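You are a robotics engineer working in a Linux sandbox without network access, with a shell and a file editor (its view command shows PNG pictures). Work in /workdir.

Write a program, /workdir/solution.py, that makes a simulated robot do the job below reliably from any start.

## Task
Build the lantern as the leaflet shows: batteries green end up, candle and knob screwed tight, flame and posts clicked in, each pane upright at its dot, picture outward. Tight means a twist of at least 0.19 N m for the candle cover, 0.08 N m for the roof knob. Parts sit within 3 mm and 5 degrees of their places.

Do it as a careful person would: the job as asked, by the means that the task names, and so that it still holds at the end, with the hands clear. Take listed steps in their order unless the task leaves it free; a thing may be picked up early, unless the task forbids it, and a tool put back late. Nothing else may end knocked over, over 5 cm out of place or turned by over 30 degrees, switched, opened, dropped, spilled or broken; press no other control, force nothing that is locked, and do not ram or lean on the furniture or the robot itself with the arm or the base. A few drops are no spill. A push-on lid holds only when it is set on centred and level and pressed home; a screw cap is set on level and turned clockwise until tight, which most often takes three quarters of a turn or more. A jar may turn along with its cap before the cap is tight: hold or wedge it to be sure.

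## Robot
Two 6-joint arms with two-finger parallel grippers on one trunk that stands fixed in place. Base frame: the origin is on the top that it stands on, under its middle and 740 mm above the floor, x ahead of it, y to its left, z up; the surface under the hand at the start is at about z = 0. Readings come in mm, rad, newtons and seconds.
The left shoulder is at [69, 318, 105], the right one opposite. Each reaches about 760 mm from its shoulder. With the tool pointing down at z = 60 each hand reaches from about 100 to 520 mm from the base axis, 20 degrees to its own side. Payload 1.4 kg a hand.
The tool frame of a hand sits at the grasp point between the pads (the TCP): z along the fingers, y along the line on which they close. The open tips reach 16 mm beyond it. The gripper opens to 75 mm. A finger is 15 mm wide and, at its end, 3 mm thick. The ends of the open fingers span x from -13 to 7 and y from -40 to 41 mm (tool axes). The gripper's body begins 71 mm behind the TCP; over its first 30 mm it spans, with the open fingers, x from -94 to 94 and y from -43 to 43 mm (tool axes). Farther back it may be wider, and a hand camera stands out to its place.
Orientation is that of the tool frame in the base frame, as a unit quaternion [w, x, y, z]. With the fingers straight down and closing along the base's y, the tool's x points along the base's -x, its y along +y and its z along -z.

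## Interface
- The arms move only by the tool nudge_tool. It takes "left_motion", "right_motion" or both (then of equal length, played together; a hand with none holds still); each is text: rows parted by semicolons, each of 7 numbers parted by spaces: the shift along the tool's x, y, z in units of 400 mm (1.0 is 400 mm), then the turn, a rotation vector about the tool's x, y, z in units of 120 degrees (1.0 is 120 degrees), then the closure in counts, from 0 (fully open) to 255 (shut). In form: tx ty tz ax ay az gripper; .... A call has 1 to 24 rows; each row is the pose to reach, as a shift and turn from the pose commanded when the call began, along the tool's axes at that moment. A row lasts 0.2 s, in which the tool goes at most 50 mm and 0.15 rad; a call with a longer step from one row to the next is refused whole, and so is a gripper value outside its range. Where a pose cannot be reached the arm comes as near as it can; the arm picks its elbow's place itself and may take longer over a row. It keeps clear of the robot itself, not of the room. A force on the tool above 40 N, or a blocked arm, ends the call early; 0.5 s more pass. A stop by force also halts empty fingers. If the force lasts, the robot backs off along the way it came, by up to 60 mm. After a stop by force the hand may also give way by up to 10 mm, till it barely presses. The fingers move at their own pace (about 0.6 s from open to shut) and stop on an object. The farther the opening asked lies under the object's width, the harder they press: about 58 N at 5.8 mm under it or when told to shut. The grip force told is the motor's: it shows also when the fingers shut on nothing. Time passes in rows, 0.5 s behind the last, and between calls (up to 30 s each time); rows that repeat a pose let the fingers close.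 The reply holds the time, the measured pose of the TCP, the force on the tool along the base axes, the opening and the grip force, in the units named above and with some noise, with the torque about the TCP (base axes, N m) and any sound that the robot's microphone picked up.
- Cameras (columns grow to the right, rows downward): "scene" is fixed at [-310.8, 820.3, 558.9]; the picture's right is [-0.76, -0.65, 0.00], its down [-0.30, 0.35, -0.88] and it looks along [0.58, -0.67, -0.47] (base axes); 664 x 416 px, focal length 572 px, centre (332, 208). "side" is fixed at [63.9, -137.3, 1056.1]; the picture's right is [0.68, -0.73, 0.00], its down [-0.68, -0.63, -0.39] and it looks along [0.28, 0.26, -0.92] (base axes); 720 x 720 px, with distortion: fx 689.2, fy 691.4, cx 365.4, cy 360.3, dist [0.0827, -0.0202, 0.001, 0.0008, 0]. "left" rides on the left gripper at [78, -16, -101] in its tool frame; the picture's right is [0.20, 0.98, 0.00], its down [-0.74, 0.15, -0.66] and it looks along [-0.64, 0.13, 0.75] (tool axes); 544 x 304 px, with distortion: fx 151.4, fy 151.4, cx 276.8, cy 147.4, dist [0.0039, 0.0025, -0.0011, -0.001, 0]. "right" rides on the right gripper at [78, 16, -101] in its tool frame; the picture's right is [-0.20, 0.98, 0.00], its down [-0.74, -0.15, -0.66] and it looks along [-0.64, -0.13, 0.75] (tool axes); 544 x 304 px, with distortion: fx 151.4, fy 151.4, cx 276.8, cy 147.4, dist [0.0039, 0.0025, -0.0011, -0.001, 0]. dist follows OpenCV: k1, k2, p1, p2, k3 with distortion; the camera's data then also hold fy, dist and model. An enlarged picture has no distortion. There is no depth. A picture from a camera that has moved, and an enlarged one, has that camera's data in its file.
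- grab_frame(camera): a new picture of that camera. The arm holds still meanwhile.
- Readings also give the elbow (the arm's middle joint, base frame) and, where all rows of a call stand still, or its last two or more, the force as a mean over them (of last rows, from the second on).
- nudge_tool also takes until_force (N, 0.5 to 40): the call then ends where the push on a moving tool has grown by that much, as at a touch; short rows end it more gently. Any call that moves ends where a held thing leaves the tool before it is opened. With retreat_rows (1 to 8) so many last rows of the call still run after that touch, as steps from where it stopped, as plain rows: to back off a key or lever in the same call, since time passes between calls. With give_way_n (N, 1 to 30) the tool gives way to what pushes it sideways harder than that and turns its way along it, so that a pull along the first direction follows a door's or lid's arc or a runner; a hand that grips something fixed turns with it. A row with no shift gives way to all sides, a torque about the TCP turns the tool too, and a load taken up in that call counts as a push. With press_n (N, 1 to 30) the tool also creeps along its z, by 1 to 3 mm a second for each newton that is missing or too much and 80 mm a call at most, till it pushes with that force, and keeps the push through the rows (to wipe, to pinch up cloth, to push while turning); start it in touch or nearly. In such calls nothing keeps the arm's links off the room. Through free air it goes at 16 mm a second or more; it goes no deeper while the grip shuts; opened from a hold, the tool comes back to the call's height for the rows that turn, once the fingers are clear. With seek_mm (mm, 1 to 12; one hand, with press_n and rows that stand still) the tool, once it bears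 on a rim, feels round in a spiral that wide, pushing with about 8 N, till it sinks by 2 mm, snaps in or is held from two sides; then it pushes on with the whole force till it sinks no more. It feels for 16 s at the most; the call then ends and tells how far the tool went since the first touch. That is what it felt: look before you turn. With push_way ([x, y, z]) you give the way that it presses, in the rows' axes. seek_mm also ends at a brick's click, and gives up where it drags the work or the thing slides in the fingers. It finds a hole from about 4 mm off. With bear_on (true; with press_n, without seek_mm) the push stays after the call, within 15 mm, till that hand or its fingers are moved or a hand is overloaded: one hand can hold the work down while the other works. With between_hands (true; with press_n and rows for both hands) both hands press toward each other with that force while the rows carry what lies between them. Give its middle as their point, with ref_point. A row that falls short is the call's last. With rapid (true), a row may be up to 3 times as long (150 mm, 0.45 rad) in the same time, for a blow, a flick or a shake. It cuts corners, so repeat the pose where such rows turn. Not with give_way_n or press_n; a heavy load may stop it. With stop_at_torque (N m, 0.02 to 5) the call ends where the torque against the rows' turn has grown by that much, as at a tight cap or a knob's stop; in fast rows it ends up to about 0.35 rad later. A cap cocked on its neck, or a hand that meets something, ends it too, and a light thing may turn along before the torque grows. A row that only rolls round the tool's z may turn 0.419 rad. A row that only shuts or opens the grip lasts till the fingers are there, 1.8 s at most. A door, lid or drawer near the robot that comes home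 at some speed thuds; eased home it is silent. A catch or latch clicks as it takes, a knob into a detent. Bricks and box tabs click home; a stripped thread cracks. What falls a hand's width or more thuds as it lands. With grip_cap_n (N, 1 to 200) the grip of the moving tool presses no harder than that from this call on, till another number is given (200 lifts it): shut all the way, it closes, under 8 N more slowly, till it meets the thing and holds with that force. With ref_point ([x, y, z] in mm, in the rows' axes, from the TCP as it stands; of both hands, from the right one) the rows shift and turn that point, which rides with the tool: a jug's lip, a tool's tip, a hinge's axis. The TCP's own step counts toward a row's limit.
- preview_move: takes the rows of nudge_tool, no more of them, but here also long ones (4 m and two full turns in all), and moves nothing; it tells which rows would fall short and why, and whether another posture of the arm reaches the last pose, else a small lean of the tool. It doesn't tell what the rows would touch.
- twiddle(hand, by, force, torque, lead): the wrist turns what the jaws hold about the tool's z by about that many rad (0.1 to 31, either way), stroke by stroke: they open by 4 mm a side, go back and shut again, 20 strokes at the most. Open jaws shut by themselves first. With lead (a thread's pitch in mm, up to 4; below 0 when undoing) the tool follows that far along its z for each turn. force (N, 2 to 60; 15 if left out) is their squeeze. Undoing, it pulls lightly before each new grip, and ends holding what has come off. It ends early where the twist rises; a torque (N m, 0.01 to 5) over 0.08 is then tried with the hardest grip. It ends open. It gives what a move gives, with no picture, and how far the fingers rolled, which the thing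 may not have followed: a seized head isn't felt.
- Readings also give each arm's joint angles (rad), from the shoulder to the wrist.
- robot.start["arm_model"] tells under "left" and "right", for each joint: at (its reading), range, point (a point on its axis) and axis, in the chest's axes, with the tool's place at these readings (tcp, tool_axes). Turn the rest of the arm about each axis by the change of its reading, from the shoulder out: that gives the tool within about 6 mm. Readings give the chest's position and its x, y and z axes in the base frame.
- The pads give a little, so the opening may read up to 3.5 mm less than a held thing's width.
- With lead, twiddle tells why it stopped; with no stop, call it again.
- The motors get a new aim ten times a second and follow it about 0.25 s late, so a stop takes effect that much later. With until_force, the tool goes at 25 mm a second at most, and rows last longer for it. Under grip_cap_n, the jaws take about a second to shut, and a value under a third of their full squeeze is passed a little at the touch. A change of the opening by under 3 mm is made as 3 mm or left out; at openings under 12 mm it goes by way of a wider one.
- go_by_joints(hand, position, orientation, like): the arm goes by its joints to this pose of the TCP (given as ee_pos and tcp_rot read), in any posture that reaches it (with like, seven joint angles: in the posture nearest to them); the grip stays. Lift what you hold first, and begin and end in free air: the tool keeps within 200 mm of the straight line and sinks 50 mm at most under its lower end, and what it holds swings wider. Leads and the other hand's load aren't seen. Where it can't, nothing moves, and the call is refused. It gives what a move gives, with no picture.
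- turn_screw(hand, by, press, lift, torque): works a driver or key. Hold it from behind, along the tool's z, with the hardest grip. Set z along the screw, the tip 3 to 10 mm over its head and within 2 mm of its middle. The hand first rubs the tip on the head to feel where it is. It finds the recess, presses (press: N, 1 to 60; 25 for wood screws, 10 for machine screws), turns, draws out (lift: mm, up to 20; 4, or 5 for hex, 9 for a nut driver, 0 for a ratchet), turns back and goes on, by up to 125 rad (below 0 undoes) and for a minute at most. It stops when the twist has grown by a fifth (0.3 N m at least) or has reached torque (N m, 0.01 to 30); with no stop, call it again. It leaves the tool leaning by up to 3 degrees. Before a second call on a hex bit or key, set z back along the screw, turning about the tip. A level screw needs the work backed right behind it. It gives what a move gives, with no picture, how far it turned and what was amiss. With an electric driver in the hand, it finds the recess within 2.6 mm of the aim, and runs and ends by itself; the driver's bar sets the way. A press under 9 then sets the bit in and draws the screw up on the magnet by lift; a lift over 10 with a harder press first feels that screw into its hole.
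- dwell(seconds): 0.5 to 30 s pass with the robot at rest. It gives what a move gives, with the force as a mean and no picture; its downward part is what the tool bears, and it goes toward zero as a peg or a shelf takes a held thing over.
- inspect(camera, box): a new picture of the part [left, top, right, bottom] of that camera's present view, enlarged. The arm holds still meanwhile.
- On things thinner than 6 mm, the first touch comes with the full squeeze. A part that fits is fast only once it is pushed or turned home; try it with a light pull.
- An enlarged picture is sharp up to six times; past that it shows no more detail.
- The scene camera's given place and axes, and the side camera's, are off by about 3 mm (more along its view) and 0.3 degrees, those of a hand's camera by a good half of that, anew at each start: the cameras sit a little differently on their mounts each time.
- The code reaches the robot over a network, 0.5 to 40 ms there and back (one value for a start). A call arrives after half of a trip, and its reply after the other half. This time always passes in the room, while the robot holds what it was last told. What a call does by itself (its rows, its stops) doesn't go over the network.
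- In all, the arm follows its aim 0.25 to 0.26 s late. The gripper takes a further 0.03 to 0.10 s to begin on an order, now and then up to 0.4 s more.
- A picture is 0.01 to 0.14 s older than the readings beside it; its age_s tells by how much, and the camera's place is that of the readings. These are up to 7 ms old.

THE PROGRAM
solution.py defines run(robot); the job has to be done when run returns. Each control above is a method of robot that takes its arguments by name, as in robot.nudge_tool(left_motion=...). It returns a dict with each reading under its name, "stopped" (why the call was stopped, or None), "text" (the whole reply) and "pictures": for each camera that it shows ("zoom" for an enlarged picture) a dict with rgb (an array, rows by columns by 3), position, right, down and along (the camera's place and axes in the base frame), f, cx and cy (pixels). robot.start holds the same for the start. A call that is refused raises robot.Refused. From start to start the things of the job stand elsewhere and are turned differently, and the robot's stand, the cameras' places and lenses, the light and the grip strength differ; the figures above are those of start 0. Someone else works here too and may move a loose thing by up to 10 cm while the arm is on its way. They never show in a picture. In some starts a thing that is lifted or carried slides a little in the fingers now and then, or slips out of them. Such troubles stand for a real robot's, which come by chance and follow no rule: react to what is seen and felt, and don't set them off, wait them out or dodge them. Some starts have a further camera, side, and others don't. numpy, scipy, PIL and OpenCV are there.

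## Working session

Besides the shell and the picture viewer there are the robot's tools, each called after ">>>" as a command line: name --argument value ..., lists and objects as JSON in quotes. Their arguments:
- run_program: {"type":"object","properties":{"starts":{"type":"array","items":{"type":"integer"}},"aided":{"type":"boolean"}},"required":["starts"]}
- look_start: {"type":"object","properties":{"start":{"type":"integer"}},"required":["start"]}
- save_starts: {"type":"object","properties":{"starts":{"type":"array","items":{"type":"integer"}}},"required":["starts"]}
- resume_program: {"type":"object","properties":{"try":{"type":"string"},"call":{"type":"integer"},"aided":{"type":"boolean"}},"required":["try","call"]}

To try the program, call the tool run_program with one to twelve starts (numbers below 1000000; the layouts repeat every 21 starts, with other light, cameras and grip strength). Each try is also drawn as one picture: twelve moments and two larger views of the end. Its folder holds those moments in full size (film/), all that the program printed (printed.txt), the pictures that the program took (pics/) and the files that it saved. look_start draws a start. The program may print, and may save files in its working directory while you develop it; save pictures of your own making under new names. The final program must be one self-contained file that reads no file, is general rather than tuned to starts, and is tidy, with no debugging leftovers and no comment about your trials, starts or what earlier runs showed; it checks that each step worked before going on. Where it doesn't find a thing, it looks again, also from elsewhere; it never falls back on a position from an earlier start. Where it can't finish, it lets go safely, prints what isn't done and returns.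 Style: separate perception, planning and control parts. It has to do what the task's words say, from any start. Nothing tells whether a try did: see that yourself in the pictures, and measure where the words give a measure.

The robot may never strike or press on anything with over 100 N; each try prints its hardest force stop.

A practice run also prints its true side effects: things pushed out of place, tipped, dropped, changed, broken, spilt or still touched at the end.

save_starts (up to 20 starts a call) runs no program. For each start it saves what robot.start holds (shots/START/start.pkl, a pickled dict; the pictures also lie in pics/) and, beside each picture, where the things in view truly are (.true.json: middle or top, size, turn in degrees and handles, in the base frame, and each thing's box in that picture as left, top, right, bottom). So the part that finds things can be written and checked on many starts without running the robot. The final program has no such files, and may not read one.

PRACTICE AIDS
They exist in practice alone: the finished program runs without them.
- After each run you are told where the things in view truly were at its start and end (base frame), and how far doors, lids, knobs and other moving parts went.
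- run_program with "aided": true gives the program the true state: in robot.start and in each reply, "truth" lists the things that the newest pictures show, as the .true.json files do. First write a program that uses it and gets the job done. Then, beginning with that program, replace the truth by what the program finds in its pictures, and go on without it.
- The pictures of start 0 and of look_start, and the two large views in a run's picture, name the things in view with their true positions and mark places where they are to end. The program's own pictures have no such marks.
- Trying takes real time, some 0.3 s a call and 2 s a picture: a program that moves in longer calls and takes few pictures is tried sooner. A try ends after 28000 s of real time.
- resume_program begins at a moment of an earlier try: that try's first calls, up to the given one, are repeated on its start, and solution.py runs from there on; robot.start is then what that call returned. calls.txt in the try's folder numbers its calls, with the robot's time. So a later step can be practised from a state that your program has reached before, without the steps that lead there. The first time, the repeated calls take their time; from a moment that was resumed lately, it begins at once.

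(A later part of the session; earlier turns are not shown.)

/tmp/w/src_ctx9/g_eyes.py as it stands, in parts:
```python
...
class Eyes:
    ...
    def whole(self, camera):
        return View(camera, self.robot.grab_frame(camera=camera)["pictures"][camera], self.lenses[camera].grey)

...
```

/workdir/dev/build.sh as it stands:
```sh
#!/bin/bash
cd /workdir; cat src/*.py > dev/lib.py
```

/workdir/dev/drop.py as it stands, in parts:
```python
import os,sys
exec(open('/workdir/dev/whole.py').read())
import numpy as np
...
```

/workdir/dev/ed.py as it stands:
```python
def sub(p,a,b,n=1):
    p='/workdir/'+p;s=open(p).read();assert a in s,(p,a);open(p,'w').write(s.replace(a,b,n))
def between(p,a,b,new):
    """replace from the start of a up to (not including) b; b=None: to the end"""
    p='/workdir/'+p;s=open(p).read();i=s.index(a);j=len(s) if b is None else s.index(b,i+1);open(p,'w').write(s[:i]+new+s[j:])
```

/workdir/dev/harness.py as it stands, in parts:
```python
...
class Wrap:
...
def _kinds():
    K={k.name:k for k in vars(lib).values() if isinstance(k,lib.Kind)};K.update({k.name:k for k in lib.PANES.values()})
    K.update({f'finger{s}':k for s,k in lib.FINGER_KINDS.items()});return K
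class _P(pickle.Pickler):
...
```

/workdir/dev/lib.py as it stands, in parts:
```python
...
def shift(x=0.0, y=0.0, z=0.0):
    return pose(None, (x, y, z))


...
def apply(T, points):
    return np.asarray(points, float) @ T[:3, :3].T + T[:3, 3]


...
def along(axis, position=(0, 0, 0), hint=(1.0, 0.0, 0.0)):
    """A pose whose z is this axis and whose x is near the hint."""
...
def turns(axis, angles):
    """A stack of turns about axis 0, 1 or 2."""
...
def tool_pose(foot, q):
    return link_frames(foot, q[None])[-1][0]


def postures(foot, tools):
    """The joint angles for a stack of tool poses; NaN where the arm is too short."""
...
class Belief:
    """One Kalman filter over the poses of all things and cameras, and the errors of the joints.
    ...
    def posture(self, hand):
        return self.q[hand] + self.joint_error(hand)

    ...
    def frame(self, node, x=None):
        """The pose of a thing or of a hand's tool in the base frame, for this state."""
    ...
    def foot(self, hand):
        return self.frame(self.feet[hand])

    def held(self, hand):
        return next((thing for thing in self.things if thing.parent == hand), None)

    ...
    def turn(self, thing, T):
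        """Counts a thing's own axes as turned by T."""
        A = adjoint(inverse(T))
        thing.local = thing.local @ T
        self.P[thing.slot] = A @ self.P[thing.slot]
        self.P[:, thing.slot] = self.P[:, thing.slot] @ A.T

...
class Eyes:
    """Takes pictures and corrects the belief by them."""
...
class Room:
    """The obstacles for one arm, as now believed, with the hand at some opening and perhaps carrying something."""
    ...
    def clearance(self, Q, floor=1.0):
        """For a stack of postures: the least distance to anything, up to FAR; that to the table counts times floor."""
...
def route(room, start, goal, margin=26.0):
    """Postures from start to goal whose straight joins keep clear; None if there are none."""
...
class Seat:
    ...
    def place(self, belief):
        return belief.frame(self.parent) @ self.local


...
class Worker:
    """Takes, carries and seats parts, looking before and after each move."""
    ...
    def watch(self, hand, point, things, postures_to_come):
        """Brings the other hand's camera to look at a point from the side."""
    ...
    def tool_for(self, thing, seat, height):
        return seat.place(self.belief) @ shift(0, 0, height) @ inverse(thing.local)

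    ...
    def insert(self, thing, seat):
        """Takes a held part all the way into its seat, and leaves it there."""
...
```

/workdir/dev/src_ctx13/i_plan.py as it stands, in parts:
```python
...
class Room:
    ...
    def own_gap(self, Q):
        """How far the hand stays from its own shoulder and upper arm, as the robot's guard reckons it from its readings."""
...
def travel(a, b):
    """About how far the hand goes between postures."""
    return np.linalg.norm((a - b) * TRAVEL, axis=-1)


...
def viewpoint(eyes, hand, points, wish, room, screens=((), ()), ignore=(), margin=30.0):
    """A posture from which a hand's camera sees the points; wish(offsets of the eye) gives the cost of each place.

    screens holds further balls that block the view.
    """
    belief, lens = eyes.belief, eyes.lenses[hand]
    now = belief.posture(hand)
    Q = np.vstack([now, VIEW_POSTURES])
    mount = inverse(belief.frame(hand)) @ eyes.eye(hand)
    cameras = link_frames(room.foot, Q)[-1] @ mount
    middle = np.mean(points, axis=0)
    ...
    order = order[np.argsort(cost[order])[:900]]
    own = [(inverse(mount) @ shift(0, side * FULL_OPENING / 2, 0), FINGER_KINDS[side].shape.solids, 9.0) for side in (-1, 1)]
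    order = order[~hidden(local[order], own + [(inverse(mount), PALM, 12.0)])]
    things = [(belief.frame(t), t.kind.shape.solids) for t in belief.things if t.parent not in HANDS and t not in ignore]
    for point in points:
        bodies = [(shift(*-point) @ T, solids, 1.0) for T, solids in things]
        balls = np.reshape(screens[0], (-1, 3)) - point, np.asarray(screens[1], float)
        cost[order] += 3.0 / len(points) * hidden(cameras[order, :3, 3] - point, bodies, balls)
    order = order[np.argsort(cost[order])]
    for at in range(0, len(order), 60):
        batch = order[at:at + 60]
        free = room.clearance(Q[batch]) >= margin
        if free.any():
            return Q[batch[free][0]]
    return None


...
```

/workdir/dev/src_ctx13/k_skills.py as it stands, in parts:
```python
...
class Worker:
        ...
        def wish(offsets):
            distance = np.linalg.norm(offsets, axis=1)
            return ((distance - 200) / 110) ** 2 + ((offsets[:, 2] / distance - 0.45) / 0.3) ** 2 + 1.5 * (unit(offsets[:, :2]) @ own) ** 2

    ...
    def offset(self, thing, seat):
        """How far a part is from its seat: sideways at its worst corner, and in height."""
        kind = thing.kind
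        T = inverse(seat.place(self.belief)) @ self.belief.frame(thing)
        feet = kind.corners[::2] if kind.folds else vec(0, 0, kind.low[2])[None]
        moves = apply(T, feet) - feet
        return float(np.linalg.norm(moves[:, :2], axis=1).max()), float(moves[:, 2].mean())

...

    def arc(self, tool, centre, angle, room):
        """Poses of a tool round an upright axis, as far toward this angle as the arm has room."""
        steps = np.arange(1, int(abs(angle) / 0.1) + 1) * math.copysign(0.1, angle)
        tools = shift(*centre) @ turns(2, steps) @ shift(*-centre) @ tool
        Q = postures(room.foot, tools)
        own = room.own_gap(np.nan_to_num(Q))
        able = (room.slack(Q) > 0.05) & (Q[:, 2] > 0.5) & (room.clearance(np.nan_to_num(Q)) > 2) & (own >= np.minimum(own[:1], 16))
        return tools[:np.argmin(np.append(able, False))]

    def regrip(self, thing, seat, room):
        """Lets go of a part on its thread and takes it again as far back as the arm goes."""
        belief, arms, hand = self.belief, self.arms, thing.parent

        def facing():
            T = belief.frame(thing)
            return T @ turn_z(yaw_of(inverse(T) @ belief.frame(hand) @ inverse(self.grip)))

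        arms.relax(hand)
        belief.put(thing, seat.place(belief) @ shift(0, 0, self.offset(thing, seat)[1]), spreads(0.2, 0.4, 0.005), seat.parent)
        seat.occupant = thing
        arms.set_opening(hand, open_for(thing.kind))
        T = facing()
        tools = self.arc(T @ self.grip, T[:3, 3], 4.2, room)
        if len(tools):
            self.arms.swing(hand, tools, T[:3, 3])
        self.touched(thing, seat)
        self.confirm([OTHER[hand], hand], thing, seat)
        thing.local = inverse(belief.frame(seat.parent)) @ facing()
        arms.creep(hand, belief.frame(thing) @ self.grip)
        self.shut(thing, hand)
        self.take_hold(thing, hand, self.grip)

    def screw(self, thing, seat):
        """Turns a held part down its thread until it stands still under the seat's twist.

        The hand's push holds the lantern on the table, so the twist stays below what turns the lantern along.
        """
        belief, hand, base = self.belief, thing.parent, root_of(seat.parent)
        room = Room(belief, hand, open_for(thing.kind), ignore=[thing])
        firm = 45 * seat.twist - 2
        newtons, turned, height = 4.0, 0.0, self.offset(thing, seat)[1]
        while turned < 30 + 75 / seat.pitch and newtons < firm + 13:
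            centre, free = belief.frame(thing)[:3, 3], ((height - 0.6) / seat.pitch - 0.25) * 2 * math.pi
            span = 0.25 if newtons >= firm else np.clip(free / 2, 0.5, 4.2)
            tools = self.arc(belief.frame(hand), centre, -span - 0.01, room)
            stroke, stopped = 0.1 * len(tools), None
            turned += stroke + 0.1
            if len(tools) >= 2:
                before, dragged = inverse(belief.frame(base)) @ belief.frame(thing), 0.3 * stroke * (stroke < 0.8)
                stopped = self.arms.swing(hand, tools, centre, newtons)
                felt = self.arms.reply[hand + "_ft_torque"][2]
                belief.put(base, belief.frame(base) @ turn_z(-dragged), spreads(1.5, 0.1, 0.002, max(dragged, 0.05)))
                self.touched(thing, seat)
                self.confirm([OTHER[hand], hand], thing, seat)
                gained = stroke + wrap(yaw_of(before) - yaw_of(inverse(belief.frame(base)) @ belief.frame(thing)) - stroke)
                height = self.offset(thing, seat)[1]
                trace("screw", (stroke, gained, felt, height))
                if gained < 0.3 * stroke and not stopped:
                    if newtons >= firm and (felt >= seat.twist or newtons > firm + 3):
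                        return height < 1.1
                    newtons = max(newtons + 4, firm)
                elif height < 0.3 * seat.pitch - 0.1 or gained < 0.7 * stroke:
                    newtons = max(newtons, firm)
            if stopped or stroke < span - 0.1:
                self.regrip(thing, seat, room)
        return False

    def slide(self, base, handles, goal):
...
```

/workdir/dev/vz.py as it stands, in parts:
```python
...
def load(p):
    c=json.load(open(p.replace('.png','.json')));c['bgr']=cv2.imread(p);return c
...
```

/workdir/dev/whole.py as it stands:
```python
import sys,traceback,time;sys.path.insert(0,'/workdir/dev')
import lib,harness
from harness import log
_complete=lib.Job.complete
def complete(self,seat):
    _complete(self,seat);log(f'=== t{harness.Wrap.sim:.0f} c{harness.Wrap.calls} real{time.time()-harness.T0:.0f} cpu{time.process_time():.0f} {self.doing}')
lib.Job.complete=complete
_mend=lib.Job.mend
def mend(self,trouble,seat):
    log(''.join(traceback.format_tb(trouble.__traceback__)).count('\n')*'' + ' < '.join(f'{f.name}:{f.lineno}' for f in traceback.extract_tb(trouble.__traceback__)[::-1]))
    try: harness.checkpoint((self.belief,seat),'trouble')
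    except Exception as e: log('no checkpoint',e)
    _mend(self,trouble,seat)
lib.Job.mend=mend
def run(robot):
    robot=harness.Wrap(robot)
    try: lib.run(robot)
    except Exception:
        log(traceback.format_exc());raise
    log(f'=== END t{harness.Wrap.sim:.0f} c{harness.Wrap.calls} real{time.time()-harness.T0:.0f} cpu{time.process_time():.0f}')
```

```bash
cd /workdir && dev/ls 045_start185 2500 | grep "plan knob"; awk '/=== t1863/,/=== CP 2608/' runs/045_start177/log.txt | sed -n 18,75p | cut -c1-190
```

```text
 plan knob [('pick', 3.9)] ['right' '29'] miss [0.7 -0.6 -0.8] aim [1.15 4.78] aim [0.18 2.81] down 0 [0.39 -1.21] screw [0.8 0.8 0.03 6.18] screw [1.7 1.69 0.1 5.8] screw [1.7 1.7 0.09 5.47] screw [1.7 1.69 0.08 5.19] screw [1.8 1.79 0.07 4.91] screw [1.8 1.79 0.08 4.71] screw [1.8 1.8 0.12 4.34] screw [1.8 1.79 0.05 4.13] screw [1.8 1.79 0.08 3.83] screw [1.8 1.79 0.1 3.56] screw [1.7 1.69 0.08 3.22] screw [1.7 1.69 0.07 2.91] screw [1.7 1.69 0.06 2.74] screw [1.8 1.79 0.03 2.51] screw [1.8 1.8 0.07 2.25] screw [1.8 1.8 0.09 1.89] screw [1.8 1.79 0.06 1.6] screw [1.8 1.79 0.07 1.37] screw [1.7 1.69 0.07 1.03] screw [0.2 0.18 0.04 1.] jolted jolt knob 0.63 0.86 56.62 64.58 screw [0.5 0.48 0.05 0.16] screw [0.2 0.19 0.09 0.89] screw [0.2 0.19 0.03 0.91] screw [0.2 0.19 0.07 0.96] screw [0.2 0.19 0.08 0.97] screw [0.2 0.19 0.03 0.93] screw [0.2 0.18 0.05 0.98] screw [0.2 0.19 0.03 0.93] screw [0.2 0.19 0.05 0.88] screw [0.2 0.18 0.09 0.91] screw [0.2 0.19 0.04 0.74] screw [0.2 0.19 0.09 0.77] screw [0.2 0.18 0.07 0.76] screw [0.2 0.19 0.06 0.88] screw [0.2 0.19 0. 0.84] screw [0.2 0.19 0.05 0.91] screw [0.2 0.19 0.05 0.62] screw [0.2 0.19 0.02 0.63] screw [0.2 0.19 0.07 0.64] screw [0.2 0.19 0.1 0.47] jolted jolt knob 0.62 0.89 41.91 49.87 screw [0.2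 0.18 0.09 -0.52] screw [0.2 0.19 0.05 0.41] screw [0.2 0.19 0.07 0.48] screw [0.2 0.19 0.1 0.44] screw [0.2 0.18 0.23 0.47] screw [0.2 0.15 0.27 0.44] screw [0.2 0.15 0.4 0.38] screw [0.2 0.02 0.46 0.48] DONE knob [0.06 0.19]=== t1136 c1217 knob
  v2575_918 right f520 base:1.00 n [49] chi 0.5
  v2576_919 scene f3445 base:1.00 n [80] chi 3.7
     slid [0.76 0.03]
     plan fish pane [('pick', 0.7)] ['left' '34']
  c2577 t1882.2 nudge_tool right rows9  pos [260.1, -298.4, 323.3] F [0.7, 2.6, -3.9] M [0.06, -0.06, -0.08] w 25.2 0.1  
  c2578 t1886.8 nudge_tool left rows20  pos [368.4, 155.6, 145.9] F [-3.5, 1.2, -1.2] M [-0.05, -0.01, -0.04] w 21.2 0.1  
     jolted unsettle fish pane 0.4782608695652174 0.9777777777777777 21.35418273951114 43.52989039803368
  v2579_920 left f388 fish pane:0.98 n [46] chi 1.9
  c2580 t1887.8 nudge_tool left rows2  pos [374.7, 158.7, 129.2] F [-4.5, 0.3, -2.2] M [-0.02, 0.02, 0.01] w 21.2 0.0  
  v2581_921 left f379 fish pane:0.89 n [47] chi 0.2
  c2582 t1889.0 nudge_tool left rows3  pos [373.8, 158.8, 96.8] F [-2.3, 0.9, -0.9] M [0.04, 0.05, -0.04] w 21.2 0.0  
  v2583_922 left f346 fish pane:0.70 n [50] chi 2.9
  c2584 t1890.2 nudge_tool left rows3  pos [376.0, 158.6, 90.1] F [0.2, 0.4, 0.2] M [-0.01, -0.01, 0.0] w 21.2 0.0  
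  v2585_923 left f218 fish pane:0.63 n [57] chi 15.8
     miss [-0.5  1.4 -0.9]
  c2586 t1891.7 nudge_tool left rows1  pos [374.8, 158.8, 88.3] F [1.7, -0.2, 0.5] M [-0.04, -0.01, 0.04] w 2.0 51.0  
  c2587 t1893.2 nudge_tool left rows5  pos [375.0, 159.9, 123.4] F [-0.8, 0.0, -1.6] M [0.01, 0.01, -0.05] w 2.0 51.1  
     jolted jolt fish pane 0.5740740740740741 0.7592592592592593 30.805259080663376 40.5354975763231
  v2588_924 left f219 fish pane:0.76 n [54] chi 1.9
  c2589 t1897.4 nudge_tool left rows17  pos [226.1, -139.2, 234.5] F [-1.4, 7.8, -5.5] M [0.02, -0.07, -0.09] w 2.0 51.0  
  v2590_925 left f228 fish pane:0.68 base:0.82 post:0.92 post:0.97 post:0.90 post:0.74 n [53, 11, 13, 63, 59, 34] chi 14.0
  c2591 t1900.0 nudge_tool right rows8  pos [269.2, -315.0, 156.5] F [0.0, 0.2, 1.4] M [-0.02, 0.04, -0.03] w 25.2 0.1  
  v2592_926 right f199 fish pane:0.60 base:0.95 post:0.92 post:0.91 post:0.81 post:0.75 n [48, 41, 36, 46, 63, 12] chi 3.4
  c2593 t1901.6 nudge_tool left rows2  pos [226.5, -144.2, 221.1] F [-0.9, 6.3, -5.0] M [-0.05, -0.11, -0.09] w 2.0 50.3  
  v2594_927 left f220 fish pane:0.69 base:1.00 post:0.79 post:0.97 post:0.91 post:0.83 n [54, 14, 19, 67, 58, 36] chi 5.6
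  v2595_928 right f220 fish pane:0.69 base:0.98 post:0.89 post:0.82 post:0.78 post:0.11 n [51, 41, 35, 45, 63, 9] chi 1.3
     aim [9.56 2.96]
  c2596 t1904.3 nudge_tool left rows5  pos [224.6, -145.6, 220.8] F [2.5, -0.7, 0.0] M [0.08, -0.13, -0.07] w 2.0 51.0  
     jolted shake post 0.4722222222222222 0.8055555555555556 185.48839205752836 207.20203870141347
  v2597_929 left f218 fish pane:0.69 base:1.00 post:0.76 post:0.95 post:0.95 post:0.81 n [55, 15, 16, 62, 58, 36] chi 3.4
     jolted shake fish pane 0.20408163265306123 0.75 123.94655897362657 192.26014729580243
  v2598_930 right f219 fish pane:0.75 base:0.98 post:0.87 post:0.93 post:0.78 n [49, 41, 36, 46, 63, 0] chi 17.7
     aim [8.76 1.93]
  c2599 t1906.8 nudge_tool left rows5  pos [219.4, -146.9, 222.9] F [0.0, 4.1, -2.8] M [0.02, -0.15, -0.05] w 2.0 51.2  
     jolted shake post 0.25 0.8125 167.25880090061605 198.08673625382332
     jolted jolt post 0.25 0.8823529411764706 167.25880090061605 201.59574765587783
  v2600_931 left f219 fish pane:0.65 base:1.00 post:0.88 post:0.95 post:0.88 post:0.83 n [55, 15, 16, 60, 58, 36] chi 6.8
  v2601_932 right f209 fish pane:0.68 base:0.98 post:0.81 post:0.91 post:0.83 post:0.12 n [47, 41, 16, 44, 63, 8] chi 1.4
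     aim [8.85 4.16]
  c2602 t1909.7 nudge_tool left rows6  pos [214.5, -150.1, 222.4] F [1.0, 1.8, -1.4] M [0.05, -0.12, -0.04] w 2.0 51.4  
     jolted shake post 0.5277777777777778 0.8285714285714286 174.77616158993263 203.7319620134322
  v2603_933 left f218 fish pane:0.65 base:1.00 post:0.82 post:0.98 post:0.90 post:0.83 n [55, 15, 16, 60, 58, 36] chi 5.2
     jolted shake post 0.0625 0.8444444444444444 43.8870767861899 168.03563230587753
  v2604_934 right f199 fish pane:0.57 base:0.95 post:0.85 post:0.84 post:0.81 post:0.30 n [48, 42, 19, 48, 63, 3] chi 3.9
     aim [8.84 3.33]
  c2605 t1912.9 nudge_tool left rows6  pos [209.2, -152.6, 219.5] F [0.4, 1.2, -1.4] M [0.07, -0.14, -0.02] w 2.0 51.1  
     jolted shake post 0.10810810810810811 0.8333333333333334 92.79993527832104 202.3858221026721
     jolted jolt post 0.10810810810810811 0.8333333333333334 92.79993527832104 212.55479383471283
  v2606_935 left f222 fish pane:0.67 base:1.00 post:0.84 post:0.95 post:0.97 post:0.83 n [54, 16, 20, 37, 58, 37] chi 7.6
  v2607_936 right f196 fish pane:0.67 base:0.98 post:0.90 post:0.87 post:0.84 post:1.00 n [42, 43, 10, 47, 63, 12] chi 2.6
     aim [9.02 0.63]
  c2608 t1915.7 nudge_tool left rows6  pos [201.5, -154.8, 220.3] F [0.6, 2.6, -1.0] M [0.04, -0.15, -0.04] w 2.0 50.8  
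     TROUBLE fish pane Trouble('the fish pane cannot be brought over its seat')
aim:2574 < enter:2580 < insert:2639 < advance:3023 < complete:2972
=== CP 2608 t1916 real2681 cpu138 trouble
```

```bash
cd /workdir && cat > /tmp/w/big.py <<'E'
import cv2,numpy as np,glob,sys
fs=[sorted(glob.glob(f'/workdir/runs/{sys.argv[1]}/dbg/{int(n):04d}_*.jpg'))[0] for n in sys.argv[2:]]
ims=[]
for f in fs:
    im=cv2.imread(f);s=min(707/im.shape[1],395/im.shape[0]);im=cv2.resize(im,None,fx=s,fy=s,interpolation=cv2.INTER_AREA)
    c=np.zeros((396,708,3),np.uint8);c[:im.shape[0],:im.shape[1]]=im;cv2.putText(c,f.split('/')[-1][:-4],(5,15),0,.5,(0,255,255));ims.append(c)
if len(ims)%2: ims.append(np.zeros_like(ims[0]))
cv2.imwrite('/workdir/view/m.png',np.vstack([np.hstack(ims[i:i+2]) for i in range(0,len(ims),2)]))
E
python /tmp/w/big.py 045_start177 2583 2585 2588 2590 2592 2595
```

```text
(no output)
```

View /workdir/view/m.png

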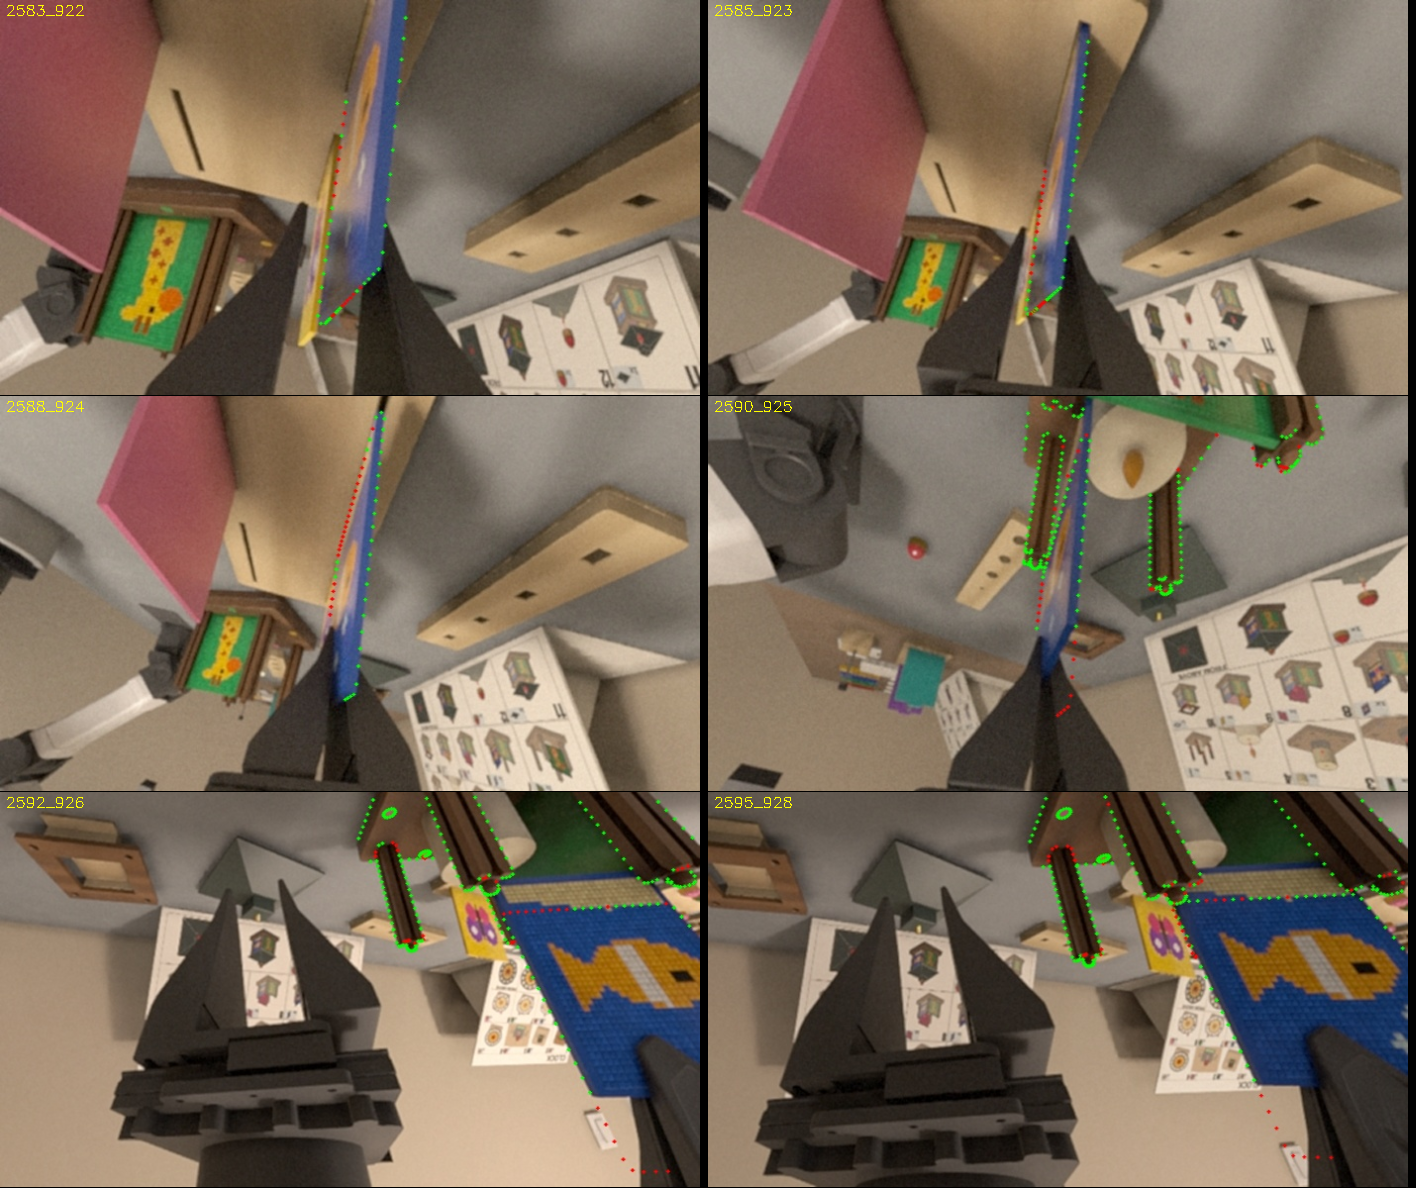

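```bash
cd /workdir && cat > /tmp/w/a171.py <<'E'
import sys;sys.path.insert(0,'/workdir/dev')
import os;os.chdir('/tmp/w')
import lib,harness,numpy as np,pickle,types
from lib import *
belief,seat=harness.load('/workdir/runs/045_start171/cp/482.pkl')
start=pickle.load(open('/workdir/shots/3/start.pkl','rb'))
robot=types.SimpleNamespace(start=start)
eyes=Eyes(robot,belief)
class A:
    def go(s,hand,goal):
        room=Room(belief,hand)
        print('start',belief.posture(hand).round(2),'goal',goal.round(2),tool_pose(belief.foot(hand),goal)[:3,3],room.clearance(np.array([belief.posture(hand),goal]),0.36))
        for m in (26,15,8):
            p=route(room,belief.posture(hand),goal,m);print(m,None if p is None else len(p))
        print(room.clearance(np.linspace(belief.posture(hand),goal,20),0.36).round())
w=Worker(belief,eyes,A())
thing=belief.held('left');hand='left';top=seat.mouths[0]
print('left',belief.posture('left').round(2),belief.frame('left')[:3,3])
lower = postures(belief.foot(hand), np.array([w.tool_for(thing, seat, z) for z in (0, top / 2)]))
w.watch(hand, apply(seat.place(belief), (0, 0, top + thing.kind.low[2])), [thing, seat.parent], lower)
for t in belief.things: print(t.kind.name,belief.frame(t)[:3,3].round())
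print([ (s.corners.min(0).round(),s.corners.max(0).round()) for s in belief.fixtures])
E
python /tmp/w/a171.py
```

```text
left [-0.59 -0.26  1.99  0.88 -0.1  -0.21] [300.02 148.7  151.48]
start [-0.01 -0.75  1.75  1.1  -0.01 -0.01] goal [ 0.69  0.4   1.64  0.87 -0.87 -0.91] [309.98  27.93  77.38] [45.   18.81]
26 None
15 None
8 None
[45. 45. 44. 41. 37. 36. 36. 27. 19. 10.  2. -3.  2.  8. 15. 22. 30. 31. 25. 19.]
base [275. 208.   0.]
top frame [ 459. -120.   18.]
candle cover [275. 208.  25.]
battery [275. 208.  24.]
bar [259. -32.   0.]
post rack [476. 464.  -0.]
post [246. 269.  24.]
post [213. 179.  24.]
post [302. 148.  51.]
post [500. 539.  19.]
flame [275. 208.  80.]
pane rack [273. 438.   0.]
giraffe pane [256. 368.   5.]
fish pane [291. 509.   5.]
flower pane [215. 482.   5.]
butterfly pane [331. 395.   6.]
battery [259. 213.  24.]
battery [290. 202.  24.]
knob [ 163. -138.    0.]
roof [475. 107.   0.]
stand [ 460. -120.    0.]
[(array([-56., -56.,   0.]), array([56., 56., 75.])), (array([-36., -36.,   0.]), array([ 36.,  36., 900.])), (array([ 10., 200.,   0.]), array([112., 400.,   4.])), (array([  10., -400.,    0.]), array([ 112., -200.,    4.])), (array([  705., -1200.,     0.]), array([ 900., 1200.,  900.])), (array([555., -50.,  -0.]), array([720., 386., 277.])), (array([  130., -1500.,     0.]), array([ 720., -241.,   45.])), (array([  130., -1500.,     0.]), array([ 720., -336.,  230.])), (array([130., 618.,   0.]), array([ 720., 1500.,   45.])), (array([130., 713.,   0.]), array([ 720., 1500.,  230.]))]
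```

```bash
cd /workdir && python - <<'E'
import sys; sys.path.insert(0,'dev')
from ed import *
sub('src/i_plan.py','''    """A posture from which a hand's camera sees the points; wish(offsets of the eye) gives the cost of each place.
''','''    """A posture with a free way to it from which a hand's camera sees the points; wish(offsets of the eye) gives each place's cost.
''')
sub('src/i_plan.py','''    order = order[np.argsort(cost[order])]
    for at in range(0, len(order), 60):
        batch = order[at:at + 60]
        free = room.clearance(Q[batch]) >= margin
        if free.any():
            return Q[batch[free][0]]
    return None
''','''    Q, barred = Q[order[np.argsort(cost[order])]], 0
    while len(Q) and barred < 6:
        free = Q[:60][room.clearance(Q[:60]) >= margin]
        if not len(free):
            Q = Q[60:]
        elif route(room, now, free[0], 15.0) is None:
            Q, barred = Q[travel(Q, free[0]) > 200], barred + 1
        else:
            return free[0]
    return None
''')
between('src/k_skills.py','    def arc(self, tool, centre, angle, room):','        belief, arms, hand = self.belief, self.arms, thing.parent\n\n        def facing','''    def arc(self, tool, centre, angle, room, proven=0.0):
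        """Poses of a tool round an upright axis, as far toward this angle as the arm has room or has proven to have."""
        steps = np.arange(1, int(abs(angle) / 0.1) + 1) * math.copysign(0.1, angle)
        tools = shift(*centre) @ turns(2, steps) @ shift(*-centre) @ tool
        Q = postures(room.foot, tools)
        own, slack = room.own_gap(np.nan_to_num(Q)), room.slack(Q)
        able = (slack > 0.05) & (Q[:, 2] > 0.5) & (room.clearance(np.nan_to_num(Q)) > 2) & (own >= np.minimum(own[:1], 16))
        passable = able | (np.abs(steps) < proven) & (slack > 0.01)
        ends = np.flatnonzero(able[:np.argmin(np.append(passable, False))])
        return tools[:ends.max(initial=-1) + 1]

    def regrip(self, thing, seat, room, gone):
        """Lets go of a part on its thread, after having turned it so far, and takes it again as far back as the arm goes."""
''')
sub('src/k_skills.py',"T[:3, 3], 4.2, room)","T[:3, 3], 4.2, room, gone)")
sub('src/k_skills.py','''        newtons, turned, height = 4.0, 0.0, self.offset(thing, seat)[1]
        while turned < 30 + 75 / seat.pitch and newtons < firm + 13:
''','''        newtons, turned, height = 4.0, [0.0], self.offset(thing, seat)[1]
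        while sum(turned) < 25 + 70 / seat.pitch and newtons < firm + 13:
''')
sub('src/k_skills.py','''            turned += stroke + 0.1
            if len(tools) >= 2:
''','''            if len(tools) >= 2:
                turned[-1] += stroke
''')
sub('src/k_skills.py','''                self.regrip(thing, seat, room)
        return False
''','''                if len(turned) > 3 and sum(turned[-3:]) < 0.9:
                    break
                self.regrip(thing, seat, room, turned[-1])
                turned.append(0.0)
        return False
''')
sub('src/k_skills.py','''        The hand's push holds the lantern on the table, so the twist stays below what turns the lantern along.
''','''        The hand's push holds the lantern on the table, so the twist stays below what turns the lantern along.
        It gives up a grip in which the arm has hardly any room to turn.
''')
E
grep -n "class View" -A50 src/e_fit.py | head -90
```

```text
6:class View:
7-    """One picture, with its lens and the colour that the table top has in it."""
8-
9-    def __init__(self, camera, picture, grey=None):
10-        self.camera = camera
11-        self.rgb = np.asarray(picture["rgb"]).astype(np.float32)
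12-        self.height, self.width = self.rgb.shape[:2]
13-        axes = np.column_stack([picture["right"], picture["down"], picture["along"]]).astype(float)
14-        self.told = pose(Rotation.from_matrix(axes).as_matrix(), picture["position"])
15-        self.focal = vec(picture["f"], picture.get("fy", picture["f"]))
16-        self.centre = vec(picture["cx"] - 0.5, picture["cy"] - 0.5)
17-        self.dist = np.array(picture["dist"], float) if picture.get("dist") is not None else np.zeros(5)
18-        self.table = np.zeros((0, 3))
19-        self.grey = np.log(np.median(self.rgb.reshape(-1, 3), axis=0) + 8) if grey is None else grey
20-
21-    def trimmed(self, share):
22-        """Cuts this share off each side."""
23-        x, y = int(share * self.width), int(share * self.height)
24-        self.rgb, self.centre = np.ascontiguousarray(self.rgb[y:-y, x:-x]), self.centre - (x, y)
25-        self.height, self.width = self.rgb.shape[:2]
26-        return self
27-
28-    def project(self, points):
29-        """Pixels of points in the camera's frame; points out of sight land far outside."""
30-        z = np.maximum(points[..., 2], 1e-6)
31-        x, y = points[..., 0] / z, points[..., 1] / z
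32-        r2 = np.minimum(x * x + y * y, 6.0)
33-        k1, k2, p1, p2, k3 = self.dist
34-        wide = (x * x + y * y > 1.3 * ((self.width / self.focal[0]) ** 2 + (self.height / self.focal[1]) ** 2) / 4)
35-        gain = 1 + r2 * (k1 + r2 * (k2 + r2 * k3))
36-        u = np.where(wide, x, x * gain + 2 * p1 * x * y + p2 * (r2 + 2 * x * x))
37-        v = np.where(wide, y, y * gain + p1 * (r2 + 2 * y * y) + 2 * p2 * x * y)
38-        pixels = np.stack([u, v], -1) * self.focal + self.centre
39-        return np.where(points[..., 2:3] > 5, np.clip(pixels, -1e4, 1e4), -1e4)
40-
41-    def rays(self, pixels):
42-        """Directions in the camera's frame that belong to pixels."""
43-        K = np.array([[self.focal[0], 0, self.centre[0]], [0, self.focal[1], self.centre[1]], [0, 0, 1]])
44-        flat = cv2.undistortPoints(np.array(pixels, float).reshape(-1, 1, 2), K, self.dist).reshape(-1, 2)
45-        return unit(np.column_stack([flat, np.ones(len(flat))]))
46-
47-    def inside(self, pixels, margin=1):
48-        u, v = pixels[..., 0], pixels[..., 1]
49-        return (u >= margin) & (v >= margin) & (u <= self.width - 1 - margin) & (v <= self.height - 1 - margin)
50-
51-    def tones(self, rgb):
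52-        """Brightness and hue against the table top, as the materials are listed."""
53-        L = np.log(np.maximum(rgb, 0) + 8) - self.grey.astype(np.float32)
54-        return np.stack([L.mean(-1), L[..., 0] - L[..., 1], L[..., 2] - L[..., 1]], -1)
55-
56-
```

```bash
cd /workdir && python - <<'E'
import sys; sys.path.insert(0,'dev')
from ed import *
sub('src/k_skills.py',"self.regrip(thing, seat, room, turned[-1])","self.regrip(thing, seat, room, 0.0 if stopped else turned[-1])")
E
dev/build.sh; python /tmp/w/a171.py | head -7
cat > dev/rec.py <<'E'
import os,sys,copy,io
exec(open('/workdir/dev/whole.py').read())
import numpy as np,cv2
EP=[None]
def dump(state):
    f=io.BytesIO();p=harness._P(f);p.K=harness._kinds();p.dump(state);return f.getvalue()
def idx(belief,t): return belief.things.index(t)
_approach=lib.Worker.approach
def approach(self,thing,seat):
    s=copy.copy(seat);s.moves=[]
    EP[0]=[dump((self.belief,s,thing))];_approach(self,thing,seat)
lib.Worker.approach=approach
_read=lib.Belief.read
def read(self,reading,approach=None):
    if EP[0]: EP[0].append(('read',{k:v for k,v in reading.items() if k!='pictures'},approach))
    _read(self,reading,approach)
lib.Belief.read=read
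_st=lib.Eyes.study
def study(self,view,things,*a,**k):
    if EP[0] and view is not None:
        v=copy.copy(view);v.rgb=v.rgb.astype(np.uint8);EP[0].append(('study',v,[idx(self.belief,t) for t in things]))
    return _st(self,view,things,*a,**k)
lib.Eyes.study=study
_touched=lib.Worker.touched
def touched(self,thing,seat,much=1.0):
    if EP[0]: EP[0].append(('touched',much))
    _touched(self,thing,seat,much)
lib.Worker.touched=touched
_aim=lib.Worker.aim
def aim(self,thing,seat,mouth):
    try: return _aim(self,thing,seat,mouth)
    finally:
        if EP[0]:
            import pickle;os.makedirs('ep',exist_ok=True);pickle.dump(EP[0],open(f'ep/{harness.Wrap.calls:04d}_{thing.kind.name.replace(" ","_")}.pkl','wb'));EP[0]=None
lib.Worker.aim=aim
E
cp dev/rec.py solution.py; python -c "print([(s,s%21) for s in (191,192,193,194,195,196,198,199)])"
```

```text
left [-0.59 -0.26  1.99  0.88 -0.1  -0.21] [300.02 148.7  151.48]
start [-0.01 -0.75  1.75  1.1  -0.01 -0.01] goal [ 0.91 -0.42  2.65 -0.24 -0.51 -1.38] [263.26   7.73 134.6 ] [45.   33.07]
26 3
15 2
8 2
[45. 38. 29. 22. 22. 24. 27. 33. 40. 45. 45. 45. 45. 45. 45. 45. 44. 40. 37. 33.]
base [275. 208.   0.]
[(191, 2), (192, 3), (193, 4), (194, 5), (195, 6), (196, 7), (198, 9), (199, 10)]
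```

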